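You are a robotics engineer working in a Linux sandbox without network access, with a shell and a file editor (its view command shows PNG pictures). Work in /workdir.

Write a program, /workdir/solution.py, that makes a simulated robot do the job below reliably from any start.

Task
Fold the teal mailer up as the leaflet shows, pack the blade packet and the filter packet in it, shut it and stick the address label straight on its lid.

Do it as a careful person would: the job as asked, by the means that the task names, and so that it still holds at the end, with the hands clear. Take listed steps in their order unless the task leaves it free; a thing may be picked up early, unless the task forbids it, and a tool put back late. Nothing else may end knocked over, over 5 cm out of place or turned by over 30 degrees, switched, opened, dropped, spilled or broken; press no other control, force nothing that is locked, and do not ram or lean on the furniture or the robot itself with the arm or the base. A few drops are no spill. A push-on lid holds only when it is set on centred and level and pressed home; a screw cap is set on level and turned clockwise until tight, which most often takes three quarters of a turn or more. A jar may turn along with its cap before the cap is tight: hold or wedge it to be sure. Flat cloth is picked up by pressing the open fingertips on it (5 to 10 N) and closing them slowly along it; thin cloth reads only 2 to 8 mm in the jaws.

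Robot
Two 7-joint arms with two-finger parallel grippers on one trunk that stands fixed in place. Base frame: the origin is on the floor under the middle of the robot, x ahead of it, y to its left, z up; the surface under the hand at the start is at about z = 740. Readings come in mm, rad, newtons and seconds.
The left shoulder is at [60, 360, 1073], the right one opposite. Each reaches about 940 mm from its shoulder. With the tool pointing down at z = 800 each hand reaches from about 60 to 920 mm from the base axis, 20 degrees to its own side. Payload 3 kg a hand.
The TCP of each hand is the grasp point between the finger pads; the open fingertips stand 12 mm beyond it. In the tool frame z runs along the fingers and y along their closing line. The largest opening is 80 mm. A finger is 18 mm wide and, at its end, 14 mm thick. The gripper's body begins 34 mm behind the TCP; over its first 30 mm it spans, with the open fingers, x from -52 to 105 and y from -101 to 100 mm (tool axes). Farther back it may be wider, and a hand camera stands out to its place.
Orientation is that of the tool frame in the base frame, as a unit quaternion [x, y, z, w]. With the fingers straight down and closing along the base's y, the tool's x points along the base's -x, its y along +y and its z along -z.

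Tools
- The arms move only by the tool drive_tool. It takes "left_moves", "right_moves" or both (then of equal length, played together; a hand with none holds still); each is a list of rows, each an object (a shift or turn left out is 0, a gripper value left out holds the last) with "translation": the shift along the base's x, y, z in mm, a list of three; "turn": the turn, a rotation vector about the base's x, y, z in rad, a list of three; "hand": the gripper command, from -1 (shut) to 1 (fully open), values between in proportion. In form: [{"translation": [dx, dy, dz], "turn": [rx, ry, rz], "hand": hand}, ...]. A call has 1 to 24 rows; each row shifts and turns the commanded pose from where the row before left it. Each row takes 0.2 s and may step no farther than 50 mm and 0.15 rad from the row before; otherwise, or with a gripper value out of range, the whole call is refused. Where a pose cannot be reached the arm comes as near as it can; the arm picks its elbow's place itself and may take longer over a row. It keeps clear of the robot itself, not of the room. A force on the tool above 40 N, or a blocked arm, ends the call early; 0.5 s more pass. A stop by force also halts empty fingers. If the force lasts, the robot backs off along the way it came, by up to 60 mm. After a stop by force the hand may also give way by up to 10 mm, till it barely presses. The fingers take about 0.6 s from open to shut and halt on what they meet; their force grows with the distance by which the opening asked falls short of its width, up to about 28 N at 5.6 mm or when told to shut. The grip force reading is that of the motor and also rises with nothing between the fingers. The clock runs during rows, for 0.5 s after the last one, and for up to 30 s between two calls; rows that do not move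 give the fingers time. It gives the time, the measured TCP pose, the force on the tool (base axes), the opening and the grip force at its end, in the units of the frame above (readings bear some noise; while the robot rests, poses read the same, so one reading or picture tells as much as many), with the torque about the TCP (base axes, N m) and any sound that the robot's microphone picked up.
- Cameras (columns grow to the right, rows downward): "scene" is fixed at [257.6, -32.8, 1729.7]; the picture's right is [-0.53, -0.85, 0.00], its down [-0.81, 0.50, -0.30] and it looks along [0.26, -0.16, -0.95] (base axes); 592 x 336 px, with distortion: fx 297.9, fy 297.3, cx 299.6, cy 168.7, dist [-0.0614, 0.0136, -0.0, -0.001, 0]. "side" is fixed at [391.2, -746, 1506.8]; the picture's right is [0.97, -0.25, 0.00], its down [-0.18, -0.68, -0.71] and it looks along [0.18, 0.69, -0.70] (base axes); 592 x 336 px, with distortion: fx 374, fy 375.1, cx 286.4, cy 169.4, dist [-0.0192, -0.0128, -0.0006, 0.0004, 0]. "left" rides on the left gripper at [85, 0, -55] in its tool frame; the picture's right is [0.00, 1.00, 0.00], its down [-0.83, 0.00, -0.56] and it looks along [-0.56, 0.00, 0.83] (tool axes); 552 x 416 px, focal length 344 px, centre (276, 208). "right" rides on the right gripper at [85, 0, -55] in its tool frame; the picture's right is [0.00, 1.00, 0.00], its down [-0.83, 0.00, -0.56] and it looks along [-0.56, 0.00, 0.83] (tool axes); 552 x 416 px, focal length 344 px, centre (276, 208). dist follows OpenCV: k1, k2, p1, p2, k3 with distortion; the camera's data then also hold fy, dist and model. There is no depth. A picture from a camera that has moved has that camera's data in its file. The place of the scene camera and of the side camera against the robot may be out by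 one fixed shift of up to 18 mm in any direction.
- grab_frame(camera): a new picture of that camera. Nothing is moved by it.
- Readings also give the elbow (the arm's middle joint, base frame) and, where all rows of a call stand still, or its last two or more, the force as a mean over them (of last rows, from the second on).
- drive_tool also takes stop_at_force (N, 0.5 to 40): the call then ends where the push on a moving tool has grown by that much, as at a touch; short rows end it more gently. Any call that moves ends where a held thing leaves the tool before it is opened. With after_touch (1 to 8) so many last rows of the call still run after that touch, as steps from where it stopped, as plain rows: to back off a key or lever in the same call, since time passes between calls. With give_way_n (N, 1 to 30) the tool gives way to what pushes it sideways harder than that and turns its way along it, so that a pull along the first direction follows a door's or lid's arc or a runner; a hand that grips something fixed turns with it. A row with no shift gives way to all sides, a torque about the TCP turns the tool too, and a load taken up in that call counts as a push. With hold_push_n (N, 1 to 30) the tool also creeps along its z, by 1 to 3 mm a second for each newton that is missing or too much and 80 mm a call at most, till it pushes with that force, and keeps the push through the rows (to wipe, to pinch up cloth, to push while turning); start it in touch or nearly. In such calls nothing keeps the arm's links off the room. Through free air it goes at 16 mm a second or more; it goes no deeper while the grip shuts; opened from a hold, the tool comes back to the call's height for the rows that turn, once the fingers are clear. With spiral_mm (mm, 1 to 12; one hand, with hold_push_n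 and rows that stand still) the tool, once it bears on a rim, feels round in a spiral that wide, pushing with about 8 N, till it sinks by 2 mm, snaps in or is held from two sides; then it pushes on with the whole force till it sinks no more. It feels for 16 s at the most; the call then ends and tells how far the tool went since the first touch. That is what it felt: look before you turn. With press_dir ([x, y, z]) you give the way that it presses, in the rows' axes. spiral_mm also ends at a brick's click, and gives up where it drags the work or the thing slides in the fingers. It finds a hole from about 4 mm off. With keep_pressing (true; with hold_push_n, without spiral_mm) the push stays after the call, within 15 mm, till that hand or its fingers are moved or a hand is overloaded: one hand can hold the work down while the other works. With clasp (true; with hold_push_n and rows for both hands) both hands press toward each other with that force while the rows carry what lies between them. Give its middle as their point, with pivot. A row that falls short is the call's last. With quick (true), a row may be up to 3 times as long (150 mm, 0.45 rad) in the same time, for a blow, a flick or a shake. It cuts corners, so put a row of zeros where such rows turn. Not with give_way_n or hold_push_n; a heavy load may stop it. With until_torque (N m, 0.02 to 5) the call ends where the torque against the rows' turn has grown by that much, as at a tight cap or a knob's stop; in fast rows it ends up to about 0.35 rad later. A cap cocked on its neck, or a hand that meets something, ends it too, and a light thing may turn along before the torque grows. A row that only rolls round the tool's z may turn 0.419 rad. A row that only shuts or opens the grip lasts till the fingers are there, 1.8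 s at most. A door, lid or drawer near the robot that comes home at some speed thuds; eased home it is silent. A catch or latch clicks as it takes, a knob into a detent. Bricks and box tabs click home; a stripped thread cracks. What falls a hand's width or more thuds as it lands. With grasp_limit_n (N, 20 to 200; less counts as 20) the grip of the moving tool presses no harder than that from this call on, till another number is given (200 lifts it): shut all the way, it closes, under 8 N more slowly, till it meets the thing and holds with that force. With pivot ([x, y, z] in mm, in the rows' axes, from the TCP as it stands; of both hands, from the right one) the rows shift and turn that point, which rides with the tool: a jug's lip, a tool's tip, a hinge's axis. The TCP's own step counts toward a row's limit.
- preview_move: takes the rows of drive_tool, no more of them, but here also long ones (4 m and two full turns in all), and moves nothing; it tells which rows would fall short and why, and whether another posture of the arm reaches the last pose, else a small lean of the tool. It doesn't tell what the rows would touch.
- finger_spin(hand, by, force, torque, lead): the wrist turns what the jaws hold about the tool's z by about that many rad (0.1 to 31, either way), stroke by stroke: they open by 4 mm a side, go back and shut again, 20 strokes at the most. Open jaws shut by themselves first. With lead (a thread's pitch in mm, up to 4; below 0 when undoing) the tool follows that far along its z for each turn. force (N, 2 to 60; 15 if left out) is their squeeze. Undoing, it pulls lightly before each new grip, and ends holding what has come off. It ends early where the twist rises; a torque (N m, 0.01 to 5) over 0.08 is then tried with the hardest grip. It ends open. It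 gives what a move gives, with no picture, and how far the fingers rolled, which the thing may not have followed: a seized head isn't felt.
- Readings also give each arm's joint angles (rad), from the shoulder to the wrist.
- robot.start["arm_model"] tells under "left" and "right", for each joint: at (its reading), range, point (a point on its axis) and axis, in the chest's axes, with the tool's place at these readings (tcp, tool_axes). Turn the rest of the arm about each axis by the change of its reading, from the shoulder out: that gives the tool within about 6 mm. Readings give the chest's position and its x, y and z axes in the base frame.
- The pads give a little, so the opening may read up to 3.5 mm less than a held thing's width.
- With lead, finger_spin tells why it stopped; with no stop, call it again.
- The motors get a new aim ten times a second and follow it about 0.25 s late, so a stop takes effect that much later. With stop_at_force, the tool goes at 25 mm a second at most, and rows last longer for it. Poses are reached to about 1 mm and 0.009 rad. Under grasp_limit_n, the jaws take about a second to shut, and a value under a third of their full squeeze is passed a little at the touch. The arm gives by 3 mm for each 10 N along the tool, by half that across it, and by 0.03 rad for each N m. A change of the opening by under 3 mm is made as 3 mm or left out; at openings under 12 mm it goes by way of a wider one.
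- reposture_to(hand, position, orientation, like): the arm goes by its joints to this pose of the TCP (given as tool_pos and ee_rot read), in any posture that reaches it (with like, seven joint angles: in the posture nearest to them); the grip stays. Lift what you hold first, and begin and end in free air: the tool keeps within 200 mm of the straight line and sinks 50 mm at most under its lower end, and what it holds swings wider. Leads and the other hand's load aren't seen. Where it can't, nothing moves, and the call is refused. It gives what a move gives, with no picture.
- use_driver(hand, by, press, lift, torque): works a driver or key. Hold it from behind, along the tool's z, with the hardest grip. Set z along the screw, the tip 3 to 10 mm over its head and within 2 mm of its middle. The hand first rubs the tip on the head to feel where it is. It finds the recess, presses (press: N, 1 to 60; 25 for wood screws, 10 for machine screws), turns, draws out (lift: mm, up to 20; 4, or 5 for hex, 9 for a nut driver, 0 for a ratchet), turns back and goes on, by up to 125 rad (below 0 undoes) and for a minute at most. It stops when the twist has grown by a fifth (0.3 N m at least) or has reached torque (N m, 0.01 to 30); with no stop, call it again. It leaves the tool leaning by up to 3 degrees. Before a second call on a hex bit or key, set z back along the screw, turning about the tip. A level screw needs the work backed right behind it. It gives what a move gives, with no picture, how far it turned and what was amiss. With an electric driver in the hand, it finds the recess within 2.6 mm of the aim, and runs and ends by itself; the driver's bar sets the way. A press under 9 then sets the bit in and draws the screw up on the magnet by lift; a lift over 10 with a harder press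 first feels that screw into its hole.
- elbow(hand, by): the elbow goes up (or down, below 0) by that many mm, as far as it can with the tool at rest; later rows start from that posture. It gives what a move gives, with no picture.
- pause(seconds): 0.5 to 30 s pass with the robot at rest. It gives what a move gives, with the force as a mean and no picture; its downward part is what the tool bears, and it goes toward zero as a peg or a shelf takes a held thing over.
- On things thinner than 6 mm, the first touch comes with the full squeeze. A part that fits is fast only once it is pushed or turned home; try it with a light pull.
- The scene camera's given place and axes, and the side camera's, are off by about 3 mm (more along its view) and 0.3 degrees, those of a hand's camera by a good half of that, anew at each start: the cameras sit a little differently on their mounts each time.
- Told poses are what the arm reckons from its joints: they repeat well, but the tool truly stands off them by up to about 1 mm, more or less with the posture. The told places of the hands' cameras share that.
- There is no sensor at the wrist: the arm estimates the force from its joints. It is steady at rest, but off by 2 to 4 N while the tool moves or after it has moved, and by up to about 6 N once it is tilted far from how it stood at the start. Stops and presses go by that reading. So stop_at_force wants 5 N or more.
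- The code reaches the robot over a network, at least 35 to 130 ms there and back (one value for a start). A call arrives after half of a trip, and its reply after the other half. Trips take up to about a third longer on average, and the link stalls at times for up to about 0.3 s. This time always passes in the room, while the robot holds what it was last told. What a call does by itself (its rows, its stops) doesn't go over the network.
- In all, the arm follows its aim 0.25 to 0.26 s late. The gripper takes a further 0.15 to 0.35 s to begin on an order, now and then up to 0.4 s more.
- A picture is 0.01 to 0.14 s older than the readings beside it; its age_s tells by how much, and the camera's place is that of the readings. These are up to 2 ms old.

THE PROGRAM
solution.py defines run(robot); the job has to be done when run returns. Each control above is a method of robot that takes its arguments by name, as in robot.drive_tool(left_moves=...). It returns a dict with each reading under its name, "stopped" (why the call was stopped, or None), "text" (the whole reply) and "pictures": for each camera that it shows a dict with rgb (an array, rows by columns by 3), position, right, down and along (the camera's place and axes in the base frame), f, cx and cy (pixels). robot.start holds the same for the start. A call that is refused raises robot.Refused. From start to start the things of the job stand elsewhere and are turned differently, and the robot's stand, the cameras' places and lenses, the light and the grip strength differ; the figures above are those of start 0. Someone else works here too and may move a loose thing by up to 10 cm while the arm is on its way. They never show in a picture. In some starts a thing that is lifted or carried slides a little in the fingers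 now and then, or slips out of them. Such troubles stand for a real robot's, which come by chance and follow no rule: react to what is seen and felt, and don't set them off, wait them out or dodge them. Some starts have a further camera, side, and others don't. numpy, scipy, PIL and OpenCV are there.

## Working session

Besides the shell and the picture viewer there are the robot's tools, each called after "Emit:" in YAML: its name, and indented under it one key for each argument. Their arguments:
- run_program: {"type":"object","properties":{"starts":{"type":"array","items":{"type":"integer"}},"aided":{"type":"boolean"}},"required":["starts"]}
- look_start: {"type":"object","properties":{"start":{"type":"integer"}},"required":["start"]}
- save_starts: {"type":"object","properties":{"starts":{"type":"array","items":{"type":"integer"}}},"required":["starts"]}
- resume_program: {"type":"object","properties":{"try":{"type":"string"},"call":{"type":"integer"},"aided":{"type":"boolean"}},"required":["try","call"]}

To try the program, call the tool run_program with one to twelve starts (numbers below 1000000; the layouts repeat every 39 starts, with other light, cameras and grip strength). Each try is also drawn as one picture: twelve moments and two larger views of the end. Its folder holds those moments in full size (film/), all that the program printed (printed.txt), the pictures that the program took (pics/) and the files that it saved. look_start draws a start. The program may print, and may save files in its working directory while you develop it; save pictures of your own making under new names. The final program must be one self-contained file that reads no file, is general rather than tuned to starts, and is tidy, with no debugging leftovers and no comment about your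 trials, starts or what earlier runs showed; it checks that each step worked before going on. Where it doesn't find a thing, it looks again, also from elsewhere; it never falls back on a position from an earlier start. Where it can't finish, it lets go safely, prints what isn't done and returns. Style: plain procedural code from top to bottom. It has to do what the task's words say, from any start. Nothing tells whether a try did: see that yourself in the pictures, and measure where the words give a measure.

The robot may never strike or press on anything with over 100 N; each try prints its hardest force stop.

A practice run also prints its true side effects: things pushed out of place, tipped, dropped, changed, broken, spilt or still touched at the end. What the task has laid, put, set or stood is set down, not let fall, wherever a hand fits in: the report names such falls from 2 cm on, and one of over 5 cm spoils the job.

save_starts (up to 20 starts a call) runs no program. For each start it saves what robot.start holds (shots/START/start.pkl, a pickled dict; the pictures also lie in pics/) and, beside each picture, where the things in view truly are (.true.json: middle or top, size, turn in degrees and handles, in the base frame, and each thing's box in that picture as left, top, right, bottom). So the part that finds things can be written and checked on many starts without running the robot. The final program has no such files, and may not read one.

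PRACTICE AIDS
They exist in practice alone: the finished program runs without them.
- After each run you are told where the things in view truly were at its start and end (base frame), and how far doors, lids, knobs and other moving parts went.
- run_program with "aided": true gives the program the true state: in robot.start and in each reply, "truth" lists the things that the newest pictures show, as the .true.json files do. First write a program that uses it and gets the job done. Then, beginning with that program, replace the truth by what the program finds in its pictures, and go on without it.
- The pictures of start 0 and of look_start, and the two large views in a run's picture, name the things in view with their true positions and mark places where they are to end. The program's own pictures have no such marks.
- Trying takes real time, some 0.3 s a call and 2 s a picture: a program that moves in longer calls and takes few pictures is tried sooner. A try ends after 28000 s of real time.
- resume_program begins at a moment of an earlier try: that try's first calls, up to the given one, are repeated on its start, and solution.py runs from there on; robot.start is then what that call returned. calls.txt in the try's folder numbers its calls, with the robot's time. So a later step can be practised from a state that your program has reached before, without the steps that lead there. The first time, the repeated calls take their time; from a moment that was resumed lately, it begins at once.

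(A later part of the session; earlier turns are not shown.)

Emit:
run_program:
  starts: [780,781,782,783,784,785,786,787,788,789,790,791]

```text
start 780: the program ran to its end; ended at 1061 s after 506 calls; force stops 0; side effects: none; picture: runs/076_start780/film.png
truly, at the start (base frame, mm): teal mailer middle [653.0, -98.0, 741.0], turned 101.0 degrees; blade packet middle [493.0, 113.0, 748.0], turned 94.0 degrees; teal mailer inside top [649.0, -99.0, 743.0], turned 101.0 degrees; filter packet middle [737.0, 183.0, 748.0], turned -141.0 degrees; address label middle [644.0, -460.0, 815.0], turned -94.0 degrees; teal mailer right inner wall middle [618.0, 80.0, 741.0], turned to 0.0 degrees (shut 90.0, open 0.0); teal mailer right wall top middle [624.0, 49.0, 741.0], turned to 0.0 degrees (shut 90.0, open 0.0); teal mailer right front ear middle [712.0, 25.0, 741.0], turned to -0.0 degrees (shut 90.0, open 0.0); teal mailer right outer wall middle [630.0, 17.0, 741.0], turned to -0.0 degrees (shut 90.0, open 0.0); yellow charging plug middle [624.0, 281.0, 746.0], turned -90.0 degrees; teal mailer right back ear middle [552.0, -7.0, 741.0], turned to 0.0 degrees (shut 90.0, open 0.0); yellow charging plug middle [624.0, 329.0, 746.0], turned -90.0 degrees; teal mailer front wall middle [734.0, -82.0, 741.0], turned to 0.0 degrees (shut 90.0, open 0.0); label feeder middle [689.0, -462.0, 777.0], turned -94.0 degrees; red charging lead middle [503.0, 305.0, 743.0]; teal mailer right lid wing middle [472.0, -33.0, 741.0], turned to 0.0 degrees (shut 90.0, open 0.0)
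truly, at the end (base frame, mm): teal mailer middle [551.0, -41.0, 741.0], turned 86.0 degrees; blade packet middle [520.0, -40.0, 751.0], turned 87.0 degrees; teal mailer inside top [547.0, -41.0, 743.0], turned 86.0 degrees; filter packet middle [564.0, -42.0, 751.0], turned -93.0 degrees; address label middle [548.0, -26.0, 799.0], turned -93.0 degrees; teal mailer left wall top middle [546.0, -126.0, 800.0], turned to 88.7 degrees (shut 90.0, open 0.0); teal mailer right wall top middle [557.0, 44.0, 800.0], turned to 88.7 degrees (shut 90.0, open 0.0); teal mailer left outer wall middle [545.0, -130.0, 771.0], turned to 89.5 degrees (shut 90.0, open 0.0); teal mailer left lid wing middle [546.0, -117.0, 776.0], turned to 91.8 degrees (shut 90.0, open 0.0); teal mailer right outer wall middle [557.0, 47.0, 771.0], turned to 89.5 degrees (shut 90.0, open 0.0); teal mailer right lid wing middle [555.0, 34.0, 776.0], turned to 93.5 degrees (shut 90.0, open 0.0); teal mailer left inner wall middle [546.0, -122.0, 771.0], turned to 90.6 degrees (shut 90.0, open 0.0); teal mailer left front ear middle [576.0, -128.0, 769.0], turned to 89.5 degrees (shut 90.0, open 0.0); teal mailer right inner wall middle [556.0, 40.0, 771.0], turned to 90.6 degrees (shut 90.0, open 0.0); teal mailer right back ear middle [527.0, 46.0, 769.0], turned to 89.5 degrees (shut 90.0, open 0.0); teal mailer left back ear middle [516.0, -124.0, 769.0], turned to 89.5 degrees (shut 90.0, open 0.0)
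truly, parts that move: teal mailer right inner wall turns from 90 (shut) to 0 (open) degrees: 0 at the start, -0.4 to 109.4 on the way, 90.6 at the end; teal mailer right wall top turns from 90 (shut) to 0 (open) degrees: 0 at the start, -0.5 to 99.2 on the way, 88.7 at the end; teal mailer right front ear turns from 90 (shut) to 0 (open) degrees: -0 at the start, -52.1 to 149.9 on the way, 89.5 at the end; teal mailer right outer wall turns from 90 (shut) to 0 (open) degrees: -0 at the start, -1.1 to 90.5 on the way, 89.5 at the end; teal mailer right back ear turns from 90 (shut) to 0 (open) degrees: 0 at the start, -1 to 134.8 on the way, 89.5 at the end; teal mailer front wall turns from 90 (shut) to 0 (open) degrees: 0 at the start, 0 to 152.9 on the way, 89.1 at the end; teal mailer right lid wing turns from 90 (shut) to 0 (open) degrees: 0 at the start, 0 to 157.1 on the way, 93.5 at the end; teal mailer left back ear turns from 90 (shut) to 0 (open) degrees: 0 at the start, -1 to 135.3 on the way, 89.5 at the end
Trying from elsewhere: reposture_to was refused: it found no way there; nothing moved
The mailer is folded, packed, shut and labelled.

start 781: the program ran to its end; ended at 1136 s after 546 calls; force stops 0; side effects: none; picture: runs/076_start781/film.png
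truly, at the start (base frame, mm): teal mailer middle [495.0, -83.0, 741.0], turned -85.0 degrees; blade packet middle [776.0, 234.0, 748.0], turned 45.0 degrees; teal mailer inside top [499.0, -83.0, 743.0], turned -85.0 degrees; filter packet middle [784.0, 70.0, 748.0], turned -18.0 degrees; address label middle [674.0, -301.0, 815.0], turned -92.0 degrees; teal mailer right wall top middle [509.0, -232.0, 741.0], turned to 0.0 degrees (shut 90.0, open 0.0); teal mailer right inner wall middle [513.0, -264.0, 741.0], turned to 0.0 degrees (shut 90.0, open 0.0); teal mailer right outer wall middle [506.0, -200.0, 741.0], turned to -0.0 degrees (shut 90.0, open 0.0); teal mailer right back ear middle [587.0, -184.0, 741.0], turned to 0.0 degrees (shut 90.0, open 0.0); teal mailer left inner wall middle [478.0, 98.0, 741.0], turned to 0.0 degrees (shut 90.0, open 0.0); teal mailer right front ear middle [424.0, -199.0, 741.0], turned to -0.0 degrees (shut 90.0, open 0.0); label feeder middle [720.0, -303.0, 777.0], turned -92.0 degrees; teal mailer left back ear middle [566.0, 33.0, 741.0], turned to 0.0 degrees (shut 90.0, open 0.0); teal mailer left wall top middle [481.0, 66.0, 741.0], turned to 0.0 degrees (shut 90.0, open 0.0); teal mailer right lid wing middle [669.0, -165.0, 741.0], turned to 0.0 degrees (shut 90.0, open 0.0); yellow charging plug middle [674.0, 331.0, 746.0], turned -90.0 degrees
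truly, at the end (base frame, mm): teal mailer middle [534.0, -42.0, 741.0], turned 87.0 degrees; teal mailer inside top [530.0, -42.0, 743.0], turned 87.0 degrees; filter packet middle [552.0, -42.0, 761.0], turned 92.0 degrees; address label middle [534.0, -20.0, 799.0], turned -93.0 degrees; teal mailer left wall top middle [530.0, -127.0, 800.0], turned to 88.3 degrees (shut 90.0, open 0.0); teal mailer right wall top middle [539.0, 43.0, 800.0], turned to 88.3 degrees (shut 90.0, open 0.0); teal mailer left outer wall middle [530.0, -131.0, 771.0], turned to 89.5 degrees (shut 90.0, open 0.0); teal mailer right outer wall middle [539.0, 46.0, 771.0], turned to 89.5 degrees (shut 90.0, open 0.0); teal mailer left lid wing middle [530.0, -119.0, 776.0], turned to 91.5 degrees (shut 90.0, open 0.0); teal mailer right lid wing middle [538.0, 34.0, 776.0], turned to 92.7 degrees (shut 90.0, open 0.0); teal mailer left inner wall middle [530.0, -124.0, 771.0], turned to 91.0 degrees (shut 90.0, open 0.0); teal mailer left front ear middle [561.0, -129.0, 769.0], turned to 89.5 degrees (shut 90.0, open 0.0); teal mailer right inner wall middle [539.0, 39.0, 771.0], turned to 91.0 degrees (shut 90.0, open 0.0); teal mailer right back ear middle [509.0, 44.0, 769.0], turned to 89.5 degrees (shut 90.0, open 0.0); teal mailer left back ear middle [500.0, -126.0, 769.0], turned to 89.5 degrees (shut 90.0, open 0.0); teal mailer right front ear middle [569.0, 41.0, 769.0], turned to 89.5 degrees (shut 90.0, open 0.0)
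truly, parts that move: teal mailer right wall top turns from 90 (shut) to 0 (open) degrees: 0 at the start, -0.3 to 99.2 on the way, 88.3 at the end; teal mailer right inner wall turns from 90 (shut) to 0 (open) degrees: 0 at the start, -0.2 to 109.3 on the way, 91 at the end; teal mailer right outer wall turns from 90 (shut) to 0 (open) degrees: -0 at the start, -0.9 to 90.5 on the way, 89.5 at the end; teal mailer right back ear turns from 90 (shut) to 0 (open) degrees: 0 at the start, -1.2 to 135.4 on the way, 89.5 at the end; teal mailer left inner wall turns from 90 (shut) to 0 (open) degrees: 0 at the start, 0 to 106.8 on the way, 91 at the end; teal mailer right front ear turns from 90 (shut) to 0 (open) degrees: -0 at the start, -47.1 to 150.2 on the way, 89.5 at the end; teal mailer left back ear turns from 90 (shut) to 0 (open) degrees: 0 at the start, -3.2 to 134.8 on the way, 89.5 at the end; teal mailer left wall top turns from 90 (shut) to 0 (open) degrees: 0 at the start, 0 to 98.9 on the way, 88.3 at the end
The mailer is folded, packed, shut and labelled.

start 782: the program ran to its end; ended at 1066 s after 530 calls; force stops 0; side effects: none; picture: runs/076_start782/film.png
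truly, at the start (base frame, mm): teal mailer middle [664.0, -96.0, 741.0], turned 66.0 degrees; blade packet middle [675.0, 259.0, 748.0], turned -173.0 degrees; teal mailer inside top [660.0, -94.0, 743.0], turned 66.0 degrees; filter packet middle [576.0, 174.0, 748.0], turned -49.0 degrees; address label middle [794.0, -359.0, 815.0], turned -73.0 degrees; red charging lead middle [603.0, 405.0, 743.0]; teal mailer left inner wall middle [589.0, -261.0, 741.0], turned to 0.0 degrees (shut 90.0, open 0.0); yellow charging plug middle [724.0, 381.0, 746.0], turned -90.0 degrees; teal mailer left wall top middle [602.0, -232.0, 741.0], turned to 0.0 degrees (shut 90.0, open 0.0); teal mailer right lid wing middle [554.0, 62.0, 741.0], turned to 0.0 degrees (shut 90.0, open 0.0); teal mailer left outer wall middle [615.0, -203.0, 741.0], turned to -0.0 degrees (shut 90.0, open 0.0); teal mailer left back ear middle [545.0, -161.0, 741.0], turned to 0.0 degrees (shut 90.0, open 0.0); yellow charging plug middle [724.0, 429.0, 746.0], turned -90.0 degrees; teal mailer right back ear middle [635.0, 37.0, 741.0], turned to 0.0 degrees (shut 90.0, open 0.0); teal mailer left front ear middle [693.0, -228.0, 741.0], turned to -0.0 degrees (shut 90.0, open 0.0); teal mailer right inner wall middle [739.0, 70.0, 741.0], turned to 0.0 degrees (shut 90.0, open 0.0)
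truly, at the end (base frame, mm): teal mailer middle [536.0, -39.0, 741.0], turned 85.0 degrees; blade packet middle [506.0, -42.0, 751.0], turned 85.0 degrees; teal mailer inside top [532.0, -39.0, 743.0], turned 85.0 degrees; filter packet middle [548.0, -41.0, 751.0], turned 85.0 degrees; address label middle [535.0, -20.0, 799.0], turned -94.0 degrees; teal mailer right wall top middle [543.0, 46.0, 800.0], turned to 88.9 degrees (shut 90.0, open 0.0); teal mailer left wall top middle [529.0, -124.0, 800.0], turned to 88.8 degrees (shut 90.0, open 0.0); teal mailer right outer wall middle [543.0, 49.0, 771.0], turned to 89.5 degrees (shut 90.0, open 0.0); teal mailer right lid wing middle [541.0, 37.0, 776.0], turned to 93.0 degrees (shut 90.0, open 0.0); teal mailer left outer wall middle [529.0, -127.0, 771.0], turned to 89.5 degrees (shut 90.0, open 0.0); teal mailer left lid wing middle [529.0, -115.0, 776.0], turned to 90.6 degrees (shut 90.0, open 0.0); teal mailer right inner wall middle [542.0, 42.0, 771.0], turned to 90.4 degrees (shut 90.0, open 0.0); teal mailer right back ear middle [513.0, 48.0, 769.0], turned to 89.5 degrees (shut 90.0, open 0.0); teal mailer left front ear middle [559.0, -126.0, 769.0], turned to 89.5 degrees (shut 90.0, open 0.0); teal mailer left inner wall middle [529.0, -120.0, 771.0], turned to 90.5 degrees (shut 90.0, open 0.0); teal mailer right front ear middle [573.0, 44.0, 769.0], turned to 89.5 degrees (shut 90.0, open 0.0)
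truly, parts that move: teal mailer left inner wall turns from 90 (shut) to 0 (open) degrees: 0 at the start, 0 to 110.4 on the way, 90.5 at the end; teal mailer left wall top turns from 90 (shut) to 0 (open) degrees: 0 at the start, 0 to 98.9 on the way, 88.8 at the end; teal mailer right lid wing turns from 90 (shut) to 0 (open) degrees: 0 at the start, 0 to 156.3 on the way, 93 at the end; teal mailer left outer wall turns from 90 (shut) to 0 (open) degrees: -0 at the start, -0 to 90.5 on the way, 89.5 at the end; teal mailer left back ear turns from 90 (shut) to 0 (open) degrees: 0 at the start, -1.3 to 133.6 on the way, 89.5 at the end; teal mailer right back ear turns from 90 (shut) to 0 (open) degrees: 0 at the start, -1.3 to 135.2 on the way, 89.5 at the end; teal mailer left front ear turns from 90 (shut) to 0 (open) degrees: -0 at the start, -57.3 to 150 on the way, 89.5 at the end; teal mailer right inner wall turns from 90 (shut) to 0 (open) degrees: 0 at the start, -0.1 to 108.7 on the way, 90.4 at the end
Trying from elsewhere: reposture_to was refused: it found no way there; nothing moved
Trying from elsewhere: reposture_to was refused: it found no way there; nothing moved
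Trying from elsewhere: reposture_to was refused: it found no way there; nothing moved
Trying from elsewhere: reposture_to was refused: it found no way there; nothing moved
Trying from elsewhere: reposture_to was refused: it found no way there; nothing moved
Trying from elsewhere: reposture_to was refused: it found no way there; nothing moved
Trying from elsewhere: reposture_to was refused: it found no way there; nothing moved
Trying from elsewhere: reposture_to was refused: it found no way there; nothing moved
Trying from elsewhere: reposture_to was refused: it found no way there; nothing moved
Trying from elsewhere: reposture_to was refused: it found no way there; nothing moved
Trying from elsewhere: reposture_to was refused: it found no way there; nothing moved
Trying from elsewhere: reposture_to was refused: it found no way there; nothing moved
The mailer is folded, packed, shut and labelled.

start 783: the program ran to its end; ended at 1050 s after 516 calls; force stops 0; side effects: none; picture: runs/076_start783/film.png
truly, at the start (base frame, mm): teal mailer middle [592.0, -119.0, 741.0], turned -88.0 degrees; blade packet middle [707.0, 252.0, 748.0], turned 86.0 degrees; teal mailer inside top [596.0, -119.0, 743.0], turned -88.0 degrees; filter packet middle [643.0, 153.0, 748.0], turned 1.0 degrees; address label middle [623.0, -409.0, 815.0], turned -62.0 degrees; label feeder middle [663.0, -388.0, 777.0], turned -62.0 degrees; teal mailer right inner wall middle [599.0, -301.0, 741.0], turned to 0.0 degrees (shut 90.0, open 0.0); teal mailer right wall top middle [598.0, -269.0, 741.0], turned to 0.0 degrees (shut 90.0, open 0.0); teal mailer right outer wall middle [597.0, -237.0, 741.0], turned to -0.0 degrees (shut 90.0, open 0.0); teal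 mailer right back ear middle [678.0, -225.0, 741.0], turned to 0.0 degrees (shut 90.0, open 0.0); teal mailer right front ear middle [515.0, -231.0, 741.0], turned to -0.0 degrees (shut 90.0, open 0.0); yellow charging plug middle [674.0, 331.0, 746.0], turned -90.0 degrees; teal mailer right lid wing middle [761.0, -211.0, 741.0], turned to 0.0 degrees (shut 90.0, open 0.0); teal mailer back wall middle [675.0, -116.0, 741.0], turned to -0.0 degrees (shut 90.0, open 0.0); yellow charging plug middle [674.0, 379.0, 746.0], turned -90.0 degrees; teal mailer front wall middle [509.0, -123.0, 741.0], turned to 0.0 degrees (shut 90.0, open 0.0)
truly, at the end (base frame, mm): teal mailer middle [537.0, -42.0, 741.0], turned 86.0 degrees; blade packet middle [508.0, -39.0, 751.0], turned 88.0 degrees; teal mailer inside top [533.0, -42.0, 743.0], turned 86.0 degrees; filter packet middle [549.0, -43.0, 751.0], turned 87.0 degrees; address label middle [538.0, -21.0, 799.0], turned -94.0 degrees; teal mailer left wall top middle [531.0, -127.0, 800.0], turned to 89.1 degrees (shut 90.0, open 0.0); teal mailer right wall top middle [542.0, 43.0, 800.0], turned to 89.9 degrees (shut 90.0, open 0.0); teal mailer left outer wall middle [531.0, -131.0, 771.0], turned to 89.5 degrees (shut 90.0, open 0.0); teal mailer left lid wing middle [531.0, -119.0, 776.0], turned to 90.1 degrees (shut 90.0, open 0.0); teal mailer right outer wall middle [543.0, 46.0, 771.0], turned to 89.5 degrees (shut 90.0, open 0.0); label feeder middle [663.0, -388.0, 777.0], turned -62.0 degrees; teal mailer right lid wing middle [541.0, 33.0, 776.0], turned to 93.1 degrees (shut 90.0, open 0.0); teal mailer left front ear middle [562.0, -129.0, 769.0], turned to 89.5 degrees (shut 90.0, open 0.0); teal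 mailer left inner wall middle [532.0, -124.0, 771.0], turned to 90.2 degrees (shut 90.0, open 0.0); teal mailer right inner wall middle [542.0, 39.0, 771.0], turned to 89.4 degrees (shut 90.0, open 0.0); teal mailer right back ear middle [513.0, 45.0, 769.0], turned to 89.5 degrees (shut 90.0, open 0.0)
truly, parts that move: teal mailer right inner wall turns from 90 (shut) to 0 (open) degrees: 0 at the start, -0.3 to 108.9 on the way, 89.4 at the end; teal mailer right wall top turns from 90 (shut) to 0 (open) degrees: 0 at the start, -0.4 to 99.1 on the way, 89.9 at the end; teal mailer right outer wall turns from 90 (shut) to 0 (open) degrees: -0 at the start, -0.6 to 90.5 on the way, 89.5 at the end; teal mailer right back ear turns from 90 (shut) to 0 (open) degrees: 0 at the start, -1.2 to 135.3 on the way, 89.5 at the end; teal mailer right front ear turns from 90 (shut) to 0 (open) degrees: -0 at the start, -57 to 149.6 on the way, 89.5 at the end; teal mailer right lid wing turns from 90 (shut) to 0 (open) degrees: 0 at the start, 0 to 156.3 on the way, 93.1 at the end; teal mailer back wall turns from 90 (shut) to 0 (open) degrees: -0 at the start, -0.1 to 135.8 on the way, 91.3 at the end; teal mailer front wall turns from 90 (shut) to 0 (open) degrees: 0 at the start, 0 to 154.3 on the way, 89.1 at the end
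The mailer is folded, packed, shut and labelled.

start 784: the program ran to its end; ended at 1075 s after 531 calls; force stops 0; side effects: none; picture: runs/076_start784/film.png
truly, at the start (base frame, mm): teal mailer middle [488.0, -152.0, 741.0], turned -99.0 degrees; blade packet middle [570.0, 125.0, 748.0], turned -125.0 degrees; teal mailer inside top [491.0, -152.0, 743.0], turned -99.0 degrees; filter packet middle [435.0, 170.0, 748.0], turned -94.0 degrees; address label middle [603.0, -460.0, 815.0], turned -69.0 degrees; label feeder middle [645.0, -444.0, 777.0], turned -69.0 degrees; teal mailer right lid wing middle [634.0, -275.0, 741.0], turned to 0.0 degrees (shut 90.0, open 0.0); teal mailer right back ear middle [550.0, -272.0, 741.0], turned to 0.0 degrees (shut 90.0, open 0.0); teal mailer right inner wall middle [458.0, -331.0, 741.0], turned to 0.0 degrees (shut 90.0, open 0.0); teal mailer right wall top middle [463.0, -300.0, 741.0], turned to 0.0 degrees (shut 90.0, open 0.0); teal mailer right outer wall middle [468.0, -268.0, 741.0], turned to -0.0 degrees (shut 90.0, open 0.0); teal mailer left inner wall middle [517.0, 28.0, 741.0], turned to 0.0 degrees (shut 90.0, open 0.0); yellow charging plug middle [624.0, 281.0, 746.0], turned -90.0 degrees; teal mailer lid middle [650.0, -178.0, 741.0], turned to -0.0 degrees (shut 90.0, open 0.0); teal mailer left wall top middle [512.0, -4.0, 741.0], turned to 0.0 degrees (shut 90.0, open 0.0); teal mailer back wall middle [570.0, -165.0, 741.0], turned to -0.0 degrees (shut 90.0, open 0.0)
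truly, at the end (base frame, mm): teal mailer middle [540.0, -44.0, 741.0], turned 86.0 degrees; blade packet middle [513.0, -45.0, 751.0], turned -94.0 degrees; teal mailer inside top [536.0, -43.0, 743.0], turned 86.0 degrees; filter packet middle [554.0, -47.0, 751.0], turned -95.0 degrees; address label middle [539.0, -22.0, 799.0], turned -94.0 degrees; teal mailer left wall top middle [534.0, -129.0, 800.0], turned to 89.6 degrees (shut 90.0, open 0.0); teal mailer right wall top middle [546.0, 41.0, 800.0], turned to 88.4 degrees (shut 90.0, open 0.0); teal mailer left outer wall middle [533.0, -132.0, 771.0], turned to 89.5 degrees (shut 90.0, open 0.0); teal mailer left lid wing middle [534.0, -120.0, 776.0], turned to 91.4 degrees (shut 90.0, open 0.0); teal mailer right outer wall middle [547.0, 45.0, 771.0], turned to 89.5 degrees (shut 90.0, open 0.0); teal mailer left front ear middle [564.0, -131.0, 769.0], turned to 89.5 degrees (shut 90.0, open 0.0); teal mailer left inner wall middle [534.0, -125.0, 771.0], turned to 89.7 degrees (shut 90.0, open 0.0); teal mailer right lid wing middle [545.0, 33.0, 776.0], turned to 90.8 degrees (shut 90.0, open 0.0); teal mailer right inner wall middle [546.0, 37.0, 771.0], turned to 90.9 degrees (shut 90.0, open 0.0); teal mailer right back ear middle [517.0, 43.0, 769.0], turned to 89.5 degrees (shut 90.0, open 0.0); teal mailer left back ear middle [504.0, -126.0, 769.0], turned to 89.5 degrees (shut 90.0, open 0.0)
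truly, parts that move: teal mailer right lid wing turns from 90 (shut) to 0 (open) degrees: 0 at the start, 0 to 153 on the way, 90.8 at the end; teal mailer right back ear turns from 90 (shut) to 0 (open) degrees: 0 at the start, -1.2 to 135.5 on the way, 89.5 at the end; teal mailer right inner wall turns from 90 (shut) to 0 (open) degrees: 0 at the start, -0.4 to 110.6 on the way, 90.9 at the end; teal mailer right wall top turns from 90 (shut) to 0 (open) degrees: 0 at the start, -0.6 to 98.8 on the way, 88.4 at the end; teal mailer right outer wall turns from 90 (shut) to 0 (open) degrees: -0 at the start, -1.3 to 90.5 on the way, 89.5 at the end; teal mailer left inner wall turns from 90 (shut) to 0 (open) degrees: 0 at the start, 0 to 107.4 on the way, 89.7 at the end; teal mailer lid turns from 90 (shut) to 0 (open) degrees: -0 at the start, -133.1 to 91.4 on the way, 91.2 at the end; teal mailer left wall top turns from 90 (shut) to 0 (open) degrees: 0 at the start, 0 to 99 on the way, 89.6 at the end
The mailer is folded, packed, shut and labelled.

start 785: the program ran to its end; ended at 993 s after 482 calls; force stops 0; side effects: none; picture: runs/076_start785/film.png
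truly, at the start (base frame, mm): teal mailer middle [531.0, -43.0, 741.0], turned -83.0 degrees; blade packet middle [735.0, 276.0, 748.0], turned -159.0 degrees; teal mailer inside top [535.0, -42.0, 743.0], turned -83.0 degrees; filter packet middle [627.0, 152.0, 748.0], turned 34.0 degrees; address label middle [639.0, -369.0, 815.0], turned -85.0 degrees; teal mailer left inner wall middle [509.0, 138.0, 741.0], turned to 0.0 degrees (shut 90.0, open 0.0); teal mailer left wall top middle [513.0, 106.0, 741.0], turned to 0.0 degrees (shut 90.0, open 0.0); red charging lead middle [553.0, 405.0, 743.0]; teal mailer left outer wall middle [517.0, 74.0, 741.0], turned to -0.0 degrees (shut 90.0, open 0.0); teal mailer left back ear middle [599.0, 75.0, 741.0], turned to 0.0 degrees (shut 90.0, open 0.0); yellow charging plug middle [674.0, 381.0, 746.0], turned -90.0 degrees; teal mailer left front ear middle [437.0, 56.0, 741.0], turned to -0.0 degrees (shut 90.0, open 0.0); label feeder middle [684.0, -366.0, 777.0], turned -85.0 degrees; teal mailer right inner wall middle [552.0, -223.0, 741.0], turned to 0.0 degrees (shut 90.0, open 0.0); yellow charging plug middle [674.0, 429.0, 746.0], turned -90.0 degrees; teal mailer right wall top middle [548.0, -191.0, 741.0], turned to 0.0 degrees (shut 90.0, open 0.0)
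truly, at the end (base frame, mm): teal mailer middle [536.0, -39.0, 741.0], turned 86.0 degrees; teal mailer inside top [532.0, -39.0, 743.0], turned 86.0 degrees; filter packet middle [550.0, -40.0, 751.0], turned 86.0 degrees; address label middle [532.0, -21.0, 799.0], turned -94.0 degrees; teal mailer left wall top middle [529.0, -124.0, 800.0], turned to 89.9 degrees (shut 90.0, open 0.0); teal mailer right wall top middle [542.0, 46.0, 800.0], turned to 88.5 degrees (shut 90.0, open 0.0); teal mailer left outer wall middle [529.0, -127.0, 771.0], turned to 89.5 degrees (shut 90.0, open 0.0); teal mailer left lid wing middle [529.0, -115.0, 776.0], turned to 91.5 degrees (shut 90.0, open 0.0); teal mailer right outer wall middle [542.0, 49.0, 771.0], turned to 89.5 degrees (shut 90.0, open 0.0); teal mailer left front ear middle [560.0, -126.0, 769.0], turned to 89.5 degrees (shut 90.0, open 0.0); teal mailer left inner wall middle [530.0, -120.0, 771.0], turned to 89.4 degrees (shut 90.0, open 0.0); teal mailer right lid wing middle [540.0, 37.0, 776.0], turned to 91.9 degrees (shut 90.0, open 0.0); teal mailer right inner wall middle [541.0, 42.0, 771.0], turned to 90.8 degrees (shut 90.0, open 0.0); teal mailer right back ear middle [512.0, 48.0, 769.0], turned to 89.5 degrees (shut 90.0, open 0.0); teal mailer left back ear middle [500.0, -122.0, 769.0], turned to 89.5 degrees (shut 90.0, open 0.0); label feeder middle [684.0, -366.0, 777.0], turned -85.0 degrees
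truly, parts that move: teal mailer left inner wall turns from 90 (shut) to 0 (open) degrees: 0 at the start, 0 to 102.3 on the way, 89.4 at the end; teal mailer left wall top turns from 90 (shut) to 0 (open) degrees: 0 at the start, 0 to 99 on the way, 89.9 at the end; teal mailer left outer wall turns from 90 (shut) to 0 (open) degrees: -0 at the start, -0 to 90.4 on the way, 89.5 at the end; teal mailer left back ear turns from 90 (shut) to 0 (open) degrees: 0 at the start, -0.7 to 135.7 on the way, 89.5 at the end; teal mailer left front ear turns from 90 (shut) to 0 (open) degrees: -0 at the start, -49.8 to 150.5 on the way, 89.5 at the end; teal mailer right inner wall turns from 90 (shut) to 0 (open) degrees: 0 at the start, -0.3 to 110.6 on the way, 90.8 at the end; teal mailer right wall top turns from 90 (shut) to 0 (open) degrees: 0 at the start, -0.4 to 99 on the way, 88.5 at the end; teal mailer right outer wall turns from 90 (shut) to 0 (open) degrees: -0 at the start, -1.4 to 90.4 on the way, 89.5 at the end
The mailer is folded, packed, shut and labelled.

start 786: the program ran to its end; ended at 1118 s after 553 calls; force stops 0; side effects: none; picture: runs/076_start786/film.png
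truly, at the start (base frame, mm): teal mailer middle [581.0, -101.0, 741.0], turned 68.0 degrees; blade packet middle [570.0, 258.0, 748.0], turned -81.0 degrees; teal mailer inside top [577.0, -100.0, 743.0], turned 68.0 degrees; filter packet middle [756.0, 263.0, 748.0], turned -16.0 degrees; address label middle [610.0, -366.0, 815.0], turned -86.0 degrees; yellow charging plug middle [674.0, 381.0, 746.0], turned -90.0 degrees; red charging lead middle [553.0, 405.0, 743.0]; yellow charging plug middle [674.0, 429.0, 746.0], turned -90.0 degrees; teal mailer left back ear middle [465.0, -171.0, 741.0], turned to 0.0 degrees (shut 90.0, open 0.0); teal mailer left outer wall middle [537.0, -210.0, 741.0], turned to -0.0 degrees (shut 90.0, open 0.0); teal mailer left wall top middle [525.0, -240.0, 741.0], turned to 0.0 degrees (shut 90.0, open 0.0); teal mailer left inner wall middle [513.0, -269.0, 741.0], turned to 0.0 degrees (shut 90.0, open 0.0); yellow charging plug middle [674.0, 489.0, 746.0], turned -90.0 degrees; teal mailer back wall middle [504.0, -70.0, 741.0], turned to -0.0 degrees (shut 90.0, open 0.0); teal mailer left lid wing middle [391.0, -130.0, 741.0], turned to 0.0 degrees (shut 90.0, open 0.0); teal mailer left front ear middle [616.0, -233.0, 741.0], turned to -0.0 degrees (shut 90.0, open 0.0)
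truly, at the end (base frame, mm): teal mailer middle [540.0, -42.0, 741.0], turned 86.0 degrees; blade packet middle [510.0, -42.0, 751.0], turned -92.0 degrees; teal mailer inside top [536.0, -42.0, 743.0], turned 86.0 degrees; filter packet middle [553.0, -43.0, 751.0], turned 88.0 degrees; address label middle [541.0, -22.0, 799.0], turned -94.0 degrees; teal mailer left wall top middle [534.0, -127.0, 800.0], turned to 88.8 degrees (shut 90.0, open 0.0); teal mailer right wall top middle [545.0, 43.0, 800.0], turned to 89.7 degrees (shut 90.0, open 0.0); label feeder middle [656.0, -362.0, 777.0], turned -86.0 degrees; teal mailer left outer wall middle [534.0, -131.0, 771.0], turned to 89.5 degrees (shut 90.0, open 0.0); teal mailer left lid wing middle [534.0, -119.0, 776.0], turned to 90.9 degrees (shut 90.0, open 0.0); teal mailer right outer wall middle [545.0, 46.0, 771.0], turned to 89.5 degrees (shut 90.0, open 0.0); teal mailer right lid wing middle [544.0, 34.0, 776.0], turned to 91.9 degrees (shut 90.0, open 0.0); teal mailer left inner wall middle [535.0, -124.0, 771.0], turned to 90.4 degrees (shut 90.0, open 0.0); teal mailer left front ear middle [565.0, -129.0, 770.0], turned to 89.5 degrees (shut 90.0, open 0.0); teal mailer right inner wall middle [545.0, 39.0, 771.0], turned to 89.6 degrees (shut 90.0, open 0.0); teal mailer right back ear middle [515.0, 44.0, 769.0], turned to 89.5 degrees (shut 90.0, open 0.0)
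truly, parts that move: teal mailer left back ear turns from 90 (shut) to 0 (open) degrees: 0 at the start, -0.4 to 135.3 on the way, 89.5 at the end; teal mailer left outer wall turns from 90 (shut) to 0 (open) degrees: -0 at the start, -0.2 to 90.5 on the way, 89.5 at the end; teal mailer left wall top turns from 90 (shut) to 0 (open) degrees: 0 at the start, 0 to 98.7 on the way, 88.8 at the end; teal mailer left inner wall turns from 90 (shut) to 0 (open) degrees: 0 at the start, 0 to 108.6 on the way, 90.4 at the end; teal mailer back wall turns from 90 (shut) to 0 (open) degrees: -0 at the start, -0.1 to 134 on the way, 91.3 at the end; teal mailer left lid wing turns from 90 (shut) to 0 (open) degrees: 0 at the start, 0 to 153.1 on the way, 90.9 at the end; teal mailer left front ear turns from 90 (shut) to 0 (open) degrees: -0 at the start, -58.9 to 151.4 on the way, 89.5 at the end; teal mailer lid turns from 90 (shut) to 0 (open) degrees: -0 at the start, -131 to 91.5 on the way, 91.2 at the end
Trouble with packing the filter packet: stopped in row 8 (left hand): the held thing left the tool; the commanded pose is now the measured one
The mailer is folded, packed, shut and labelled.

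start 787: the program ran to its end; ended at 1103 s after 561 calls; force stops 1, the hardest at 40 N; side effects: none; picture: runs/076_start787/film.png
truly, at the start (base frame, mm): teal mailer middle [492.0, -180.0, 741.0], turned -78.0 degrees; blade packet middle [698.0, 198.0, 748.0], turned 137.0 degrees; teal mailer inside top [496.0, -179.0, 743.0], turned -78.0 degrees; filter packet middle [653.0, 85.0, 748.0], turned -33.0 degrees; address label middle [589.0, -449.0, 815.0], turned -64.0 degrees; label feeder middle [630.0, -429.0, 777.0], turned -64.0 degrees; teal mailer right inner wall middle [530.0, -358.0, 741.0], turned to 0.0 degrees (shut 90.0, open 0.0); teal mailer right wall top middle [523.0, -326.0, 741.0], turned to 0.0 degrees (shut 90.0, open 0.0); teal mailer right outer wall middle [516.0, -295.0, 741.0], turned to -0.0 degrees (shut 90.0, open 0.0); teal mailer right front ear middle [435.0, -303.0, 741.0], turned to -0.0 degrees (shut 90.0, open 0.0); teal mailer right back ear middle [595.0, -269.0, 741.0], turned to 0.0 degrees (shut 90.0, open 0.0); yellow charging plug middle [624.0, 281.0, 746.0], turned -90.0 degrees; teal mailer front wall middle [411.0, -197.0, 741.0], turned to 0.0 degrees (shut 90.0, open 0.0); yellow charging plug middle [624.0, 329.0, 746.0], turned -90.0 degrees; teal mailer right lid wing middle [674.0, -242.0, 741.0], turned to 0.0 degrees (shut 90.0, open 0.0); teal mailer left lid wing middle [634.0, -50.0, 741.0], turned to 0.0 degrees (shut 90.0, open 0.0)
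truly, at the end (base frame, mm): teal mailer middle [536.0, -42.0, 741.0], turned 86.0 degrees; blade packet middle [508.0, -40.0, 751.0], turned 86.0 degrees; teal mailer inside top [532.0, -42.0, 743.0], turned 86.0 degrees; filter packet middle [549.0, -43.0, 751.0], turned 86.0 degrees; address label middle [536.0, -22.0, 799.0], turned -94.0 degrees; teal mailer left wall top middle [530.0, -127.0, 800.0], turned to 88.8 degrees (shut 90.0, open 0.0); teal mailer right wall top middle [543.0, 43.0, 800.0], turned to 89.2 degrees (shut 90.0, open 0.0); teal mailer left outer wall middle [530.0, -130.0, 771.0], turned to 89.5 degrees (shut 90.0, open 0.0); teal mailer right outer wall middle [543.0, 46.0, 771.0], turned to 89.5 degrees (shut 90.0, open 0.0); teal mailer left lid wing middle [530.0, -118.0, 776.0], turned to 91.2 degrees (shut 90.0, open 0.0); teal mailer right lid wing middle [541.0, 35.0, 776.0], turned to 90.8 degrees (shut 90.0, open 0.0); teal mailer left front ear middle [560.0, -129.0, 769.0], turned to 89.5 degrees (shut 90.0, open 0.0); teal mailer left inner wall middle [530.0, -123.0, 771.0], turned to 90.5 degrees (shut 90.0, open 0.0); teal mailer right inner wall middle [542.0, 39.0, 771.0], turned to 90.1 degrees (shut 90.0, open 0.0); teal mailer right back ear middle [513.0, 45.0, 769.0], turned to 89.5 degrees (shut 90.0, open 0.0); label feeder middle [630.0, -429.0, 777.0], turned -64.0 degrees
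truly, parts that move: teal mailer right inner wall turns from 90 (shut) to 0 (open) degrees: 0 at the start, -0.7 to 104.8 on the way, 90.1 at the end; teal mailer right wall top turns from 90 (shut) to 0 (open) degrees: 0 at the start, -0.8 to 99 on the way, 89.2 at the end; teal mailer right outer wall turns from 90 (shut) to 0 (open) degrees: -0 at the start, -1 to 90.4 on the way, 89.5 at the end; teal mailer right front ear turns from 90 (shut) to 0 (open) degrees: -0 at the start, -58.6 to 150.8 on the way, 89.5 at the end; teal mailer right back ear turns from 90 (shut) to 0 (open) degrees: 0 at the start, -1.1 to 135.1 on the way, 89.5 at the end; teal mailer front wall turns from 90 (shut) to 0 (open) degrees: 0 at the start, 0 to 154.8 on the way, 89.3 at the end; teal mailer right lid wing turns from 90 (shut) to 0 (open) degrees: 0 at the start, 0 to 152.8 on the way, 90.8 at the end; teal mailer left lid wing turns from 90 (shut) to 0 (open) degrees: 0 at the start, 0 to 153.4 on the way, 91.2 at the end
Trouble with making room by the blade packet: stopped in row 4 (left hand): the force on the tool passed its limit at 40 N (the readings are from after the stop); the commanded pose is now the measured one
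The mailer is folded, packed, shut and labelled.

start 788: the program ran to its end; ended at 1099 s after 548 calls; force stops 0; side effects: none; picture: runs/076_start788/film.png
truly, at the start (base frame, mm): teal mailer middle [485.0, -171.0, 741.0], turned -96.0 degrees; blade packet middle [533.0, 150.0, 748.0], turned -168.0 degrees; teal mailer inside top [489.0, -172.0, 743.0], turned -96.0 degrees; filter packet middle [662.0, 106.0, 748.0], turned 40.0 degrees; address label middle [546.0, -448.0, 815.0], turned -92.0 degrees; yellow charging plug middle [624.0, 281.0, 746.0], turned -90.0 degrees; teal mailer right outer wall middle [474.0, -288.0, 741.0], turned to -0.0 degrees (shut 90.0, open 0.0); teal mailer right front ear middle [393.0, -271.0, 741.0], turned to -0.0 degrees (shut 90.0, open 0.0); teal mailer right wall top middle [470.0, -320.0, 741.0], turned to 0.0 degrees (shut 90.0, open 0.0); yellow charging plug middle [624.0, 329.0, 746.0], turned -90.0 degrees; teal mailer right inner wall middle [467.0, -352.0, 741.0], turned to 0.0 degrees (shut 90.0, open 0.0); teal mailer right back ear middle [556.0, -287.0, 741.0], turned to 0.0 degrees (shut 90.0, open 0.0); teal mailer front wall middle [403.0, -163.0, 741.0], turned to 0.0 degrees (shut 90.0, open 0.0); yellow charging plug middle [624.0, 389.0, 746.0], turned -90.0 degrees; red charging lead middle [503.0, 305.0, 743.0]; teal mailer back wall middle [568.0, -179.0, 741.0], turned to -0.0 degrees (shut 90.0, open 0.0)
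truly, at the end (base frame, mm): teal mailer middle [539.0, -44.0, 741.0], turned 86.0 degrees; blade packet middle [510.0, -41.0, 751.0], turned 87.0 degrees; teal mailer inside top [535.0, -44.0, 743.0], turned 86.0 degrees; filter packet middle [555.0, -42.0, 751.0], turned 86.0 degrees; address label middle [539.0, -21.0, 799.0], turned -94.0 degrees; teal mailer left wall top middle [533.0, -129.0, 800.0], turned to 88.3 degrees (shut 90.0, open 0.0); teal mailer right wall top middle [546.0, 41.0, 800.0], turned to 90.1 degrees (shut 90.0, open 0.0); teal mailer left outer wall middle [532.0, -132.0, 771.0], turned to 89.5 degrees (shut 90.0, open 0.0); teal mailer left lid wing middle [533.0, -120.0, 776.0], turned to 91.7 degrees (shut 90.0, open 0.0); teal mailer left front ear middle [563.0, -131.0, 769.0], turned to 89.5 degrees (shut 90.0, open 0.0); teal mailer left inner wall middle [533.0, -125.0, 771.0], turned to 91.0 degrees (shut 90.0, open 0.0); teal mailer right outer wall middle [546.0, 44.0, 771.0], turned to 89.5 degrees (shut 90.0, open 0.0); teal mailer right lid wing middle [544.0, 33.0, 776.0], turned to 90.0 degrees (shut 90.0, open 0.0); teal mailer left back ear middle [503.0, -126.0, 769.0], turned to 89.5 degrees (shut 90.0, open 0.0); teal mailer right back ear middle [516.0, 43.0, 769.0], turned to 89.5 degrees (shut 90.0, open 0.0); teal mailer right inner wall middle [545.0, 37.0, 771.0], turned to 89.2 degrees (shut 90.0, open 0.0)
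truly, parts that move: teal mailer right outer wall turns from 90 (shut) to 0 (open) degrees: -0 at the start, -1.5 to 90.4 on the way, 89.5 at the end; teal mailer right front ear turns from 90 (shut) to 0 (open) degrees: -0 at the start, -56.5 to 149.6 on the way, 89.5 at the end; teal mailer right wall top turns from 90 (shut) to 0 (open) degrees: 0 at the start, -0.2 to 99.2 on the way, 90.1 at the end; teal mailer right inner wall turns from 90 (shut) to 0 (open) degrees: 0 at the start, -0.1 to 102.7 on the way, 89.2 at the end; teal mailer right back ear turns from 90 (shut) to 0 (open) degrees: 0 at the start, -0.9 to 134.7 on the way, 89.5 at the end; teal mailer front wall turns from 90 (shut) to 0 (open) degrees: 0 at the start, 0 to 154.2 on the way, 89.1 at the end; teal mailer back wall turns from 90 (shut) to 0 (open) degrees: -0 at the start, -0.1 to 134.5 on the way, 91.3 at the end; teal mailer right lid wing turns from 90 (shut) to 0 (open) degrees: 0 at the start, 0 to 152 on the way, 90 at the end
Trying from elsewhere: reposture_to was refused: it found no way there; nothing moved
The mailer is folded, packed, shut and labelled.

start 789: the program ran to its end; ended at 690 s after 321 calls; force stops 0; side effects: none; picture: runs/076_start789/film.png
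truly, at the start (base frame, mm): teal mailer middle [422.0, -48.0, 741.0], turned -100.0 degrees; blade packet middle [518.0, 233.0, 748.0], turned -61.0 degrees; teal mailer inside top [426.0, -49.0, 743.0], turned -100.0 degrees; filter packet middle [640.0, 225.0, 748.0], turned 93.0 degrees; address label middle [580.0, -327.0, 815.0], turned -100.0 degrees; teal mailer right back ear middle [483.0, -170.0, 741.0], turned to 0.0 degrees (shut 90.0, open 0.0); teal mailer right lid wing middle [567.0, -174.0, 741.0], turned to 0.0 degrees (shut 90.0, open 0.0); teal mailer right wall top middle [395.0, -196.0, 741.0], turned to 0.0 degrees (shut 90.0, open 0.0); teal mailer right inner wall middle [390.0, -227.0, 741.0], turned to 0.0 degrees (shut 90.0, open 0.0); teal mailer right outer wall middle [401.0, -164.0, 741.0], turned to -0.0 degrees (shut 90.0, open 0.0); label feeder middle [624.0, -336.0, 777.0], turned -100.0 degrees; teal mailer back wall middle [504.0, -63.0, 741.0], turned to -0.0 degrees (shut 90.0, open 0.0); teal mailer lid middle [584.0, -78.0, 741.0], turned to -0.0 degrees (shut 90.0, open 0.0); teal mailer right front ear middle [322.0, -140.0, 741.0], turned to -0.0 degrees (shut 90.0, open 0.0); teal mailer tuck flap middle [660.0, -92.0, 741.0], turned to -0.0 degrees (shut 90.0, open 0.0); mailer leaflet middle [779.0, -90.0, 885.0], turned -90.0 degrees
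truly, at the end (base frame, mm): teal mailer middle [405.0, -12.0, 742.0], turned 91.0 degrees; blade packet middle [337.0, 248.0, 748.0], turned 1.0 degrees; teal mailer inside top [401.0, -12.0, 743.0], turned 91.0 degrees; filter packet middle [529.0, 248.0, 748.0], turned -180.0 degrees; address label middle [580.0, -327.0, 815.0], turned -100.0 degrees; teal mailer right front ear middle [472.0, 94.0, 768.0], turned to -32.1 degrees (shut 90.0, open 0.0); teal mailer left inner wall middle [407.0, -193.0, 743.0], turned to -0.0 degrees (shut 90.0, open 0.0); teal mailer right inner wall middle [403.0, 170.0, 743.0], turned to -0.0 degrees (shut 90.0, open 0.0); teal mailer left front ear middle [474.0, -116.0, 768.0], turned to -31.3 degrees (shut 90.0, open 0.0); teal mailer right wall top middle [403.0, 138.0, 742.0], turned to -0.1 degrees (shut 90.0, open 0.0); teal mailer left wall top middle [407.0, -162.0, 742.0], turned to -0.0 degrees (shut 90.0, open 0.0); teal mailer right outer wall middle [403.0, 106.0, 742.0], turned to 0.8 degrees (shut 90.0, open 0.0); teal mailer left outer wall middle [406.0, -129.0, 742.0], turned to 0.8 degrees (shut 90.0, open 0.0); yellow charging plug middle [524.0, 331.0, 746.0], turned -90.0 degrees; red charging lead middle [403.0, 355.0, 743.0]; teal mailer left back ear middle [329.0, -121.0, 757.0], turned to -1.2 degrees (shut 90.0, open 0.0)
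truly, parts that move: teal mailer right back ear turns from 90 (shut) to 0 (open) degrees: 0 at the start, -3.2 to 0.2 on the way, -1.2 at the end; teal mailer right lid wing turns from 90 (shut) to 0 (open) degrees: 0 at the start, 0 to 155.4 on the way, 92.8 at the end; teal mailer right wall top turns from 90 (shut) to 0 (open) degrees: 0 at the start, -0.1 to 0 on the way, -0.1 at the end; teal mailer right inner wall turns from 90 (shut) to 0 (open) degrees: 0 at the start, 0 to 0 on the way, -0 at the end; teal mailer right outer wall turns from 90 (shut) to 0 (open) degrees: -0 at the start, -0 to 5 on the way, 0.8 at the end; teal mailer back wall turns from 90 (shut) to 0 (open) degrees: -0 at the start, -0.1 to 82.1 on the way, 34.9 at the end; teal mailer lid turns from 90 (shut) to 0 (open) degrees: -0 at the start, -140 to 3.1 on the way, -73.9 at the end; teal mailer right front ear turns from 90 (shut) to 0 (open) degrees: -0 at the start, -60 to -0 on the way, -32.1 at the end
Trouble with folding the back wall: a pose was out of reach
Trying from elsewhere: reposture_to was refused: it found no way there; nothing moved
Trying from elsewhere: reposture_to was refused: it found no way there; nothing moved
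Trying from elsewhere: reposture_to was refused: it found no way there; nothing moved
Trouble with folding the back wall: a pose was out of reach
Trying from elsewhere: reposture_to was refused: it found no way there; nothing moved
Trying from elsewhere: reposture_to was refused: it found no way there; nothing moved
Trying from elsewhere: reposture_to was refused: it found no way there; nothing moved
Trouble with folding the back wall: a pose was out of reach
Trying from elsewhere: reposture_to was refused: it found no way there; nothing moved
Trying from elsewhere: reposture_to was refused: it found no way there; nothing moved
Trying from elsewhere: reposture_to was refused: it found no way there; nothing moved
Trying from elsewhere: reposture_to was refused: it found no way there; nothing moved
Trouble with folding the back wall: the card is not between the fingers
Trying from elsewhere: reposture_to was refused: it found no way there; nothing moved
Trying from elsewhere: reposture_to was refused: it found no way there; nothing moved
Trying from elsewhere: reposture_to was refused: it found no way there; nothing moved
Trouble with folding the back wall: the card is not between the fingers
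Stopped (gave up on folding the back wall). Not done: folding the mailer, packing it, shutting it, labelling it.

start 790: the program ran to its end; ended at 1090 s after 536 calls; force stops 0; side effects: none; picture: runs/076_start790/film.png
truly, at the start (base frame, mm): teal mailer middle [449.0, -66.0, 741.0], turned -93.0 degrees; blade packet middle [567.0, 185.0, 748.0], turned -153.0 degrees; teal mailer inside top [453.0, -67.0, 743.0], turned -93.0 degrees; filter packet middle [721.0, 119.0, 748.0], turned -110.0 degrees; address label middle [644.0, -365.0, 815.0], turned -69.0 degrees; label feeder middle [687.0, -349.0, 777.0], turned -69.0 degrees; teal mailer right lid wing middle [609.0, -172.0, 741.0], turned to 0.0 degrees (shut 90.0, open 0.0); teal mailer right back ear middle [525.0, -179.0, 741.0], turned to 0.0 degrees (shut 90.0, open 0.0); teal mailer left inner wall middle [457.0, 115.0, 741.0], turned to 0.0 degrees (shut 90.0, open 0.0); teal mailer left wall top middle [456.0, 83.0, 741.0], turned to 0.0 degrees (shut 90.0, open 0.0); teal mailer right inner wall middle [440.0, -248.0, 741.0], turned to 0.0 degrees (shut 90.0, open 0.0); teal mailer right wall top middle [441.0, -216.0, 741.0], turned to 0.0 degrees (shut 90.0, open 0.0); yellow charging plug middle [624.0, 331.0, 746.0], turned -90.0 degrees; teal mailer right outer wall middle [443.0, -184.0, 741.0], turned to -0.0 degrees (shut 90.0, open 0.0); red charging lead middle [503.0, 355.0, 743.0]; teal mailer left back ear middle [535.0, 38.0, 741.0], turned to 0.0 degrees (shut 90.0, open 0.0)
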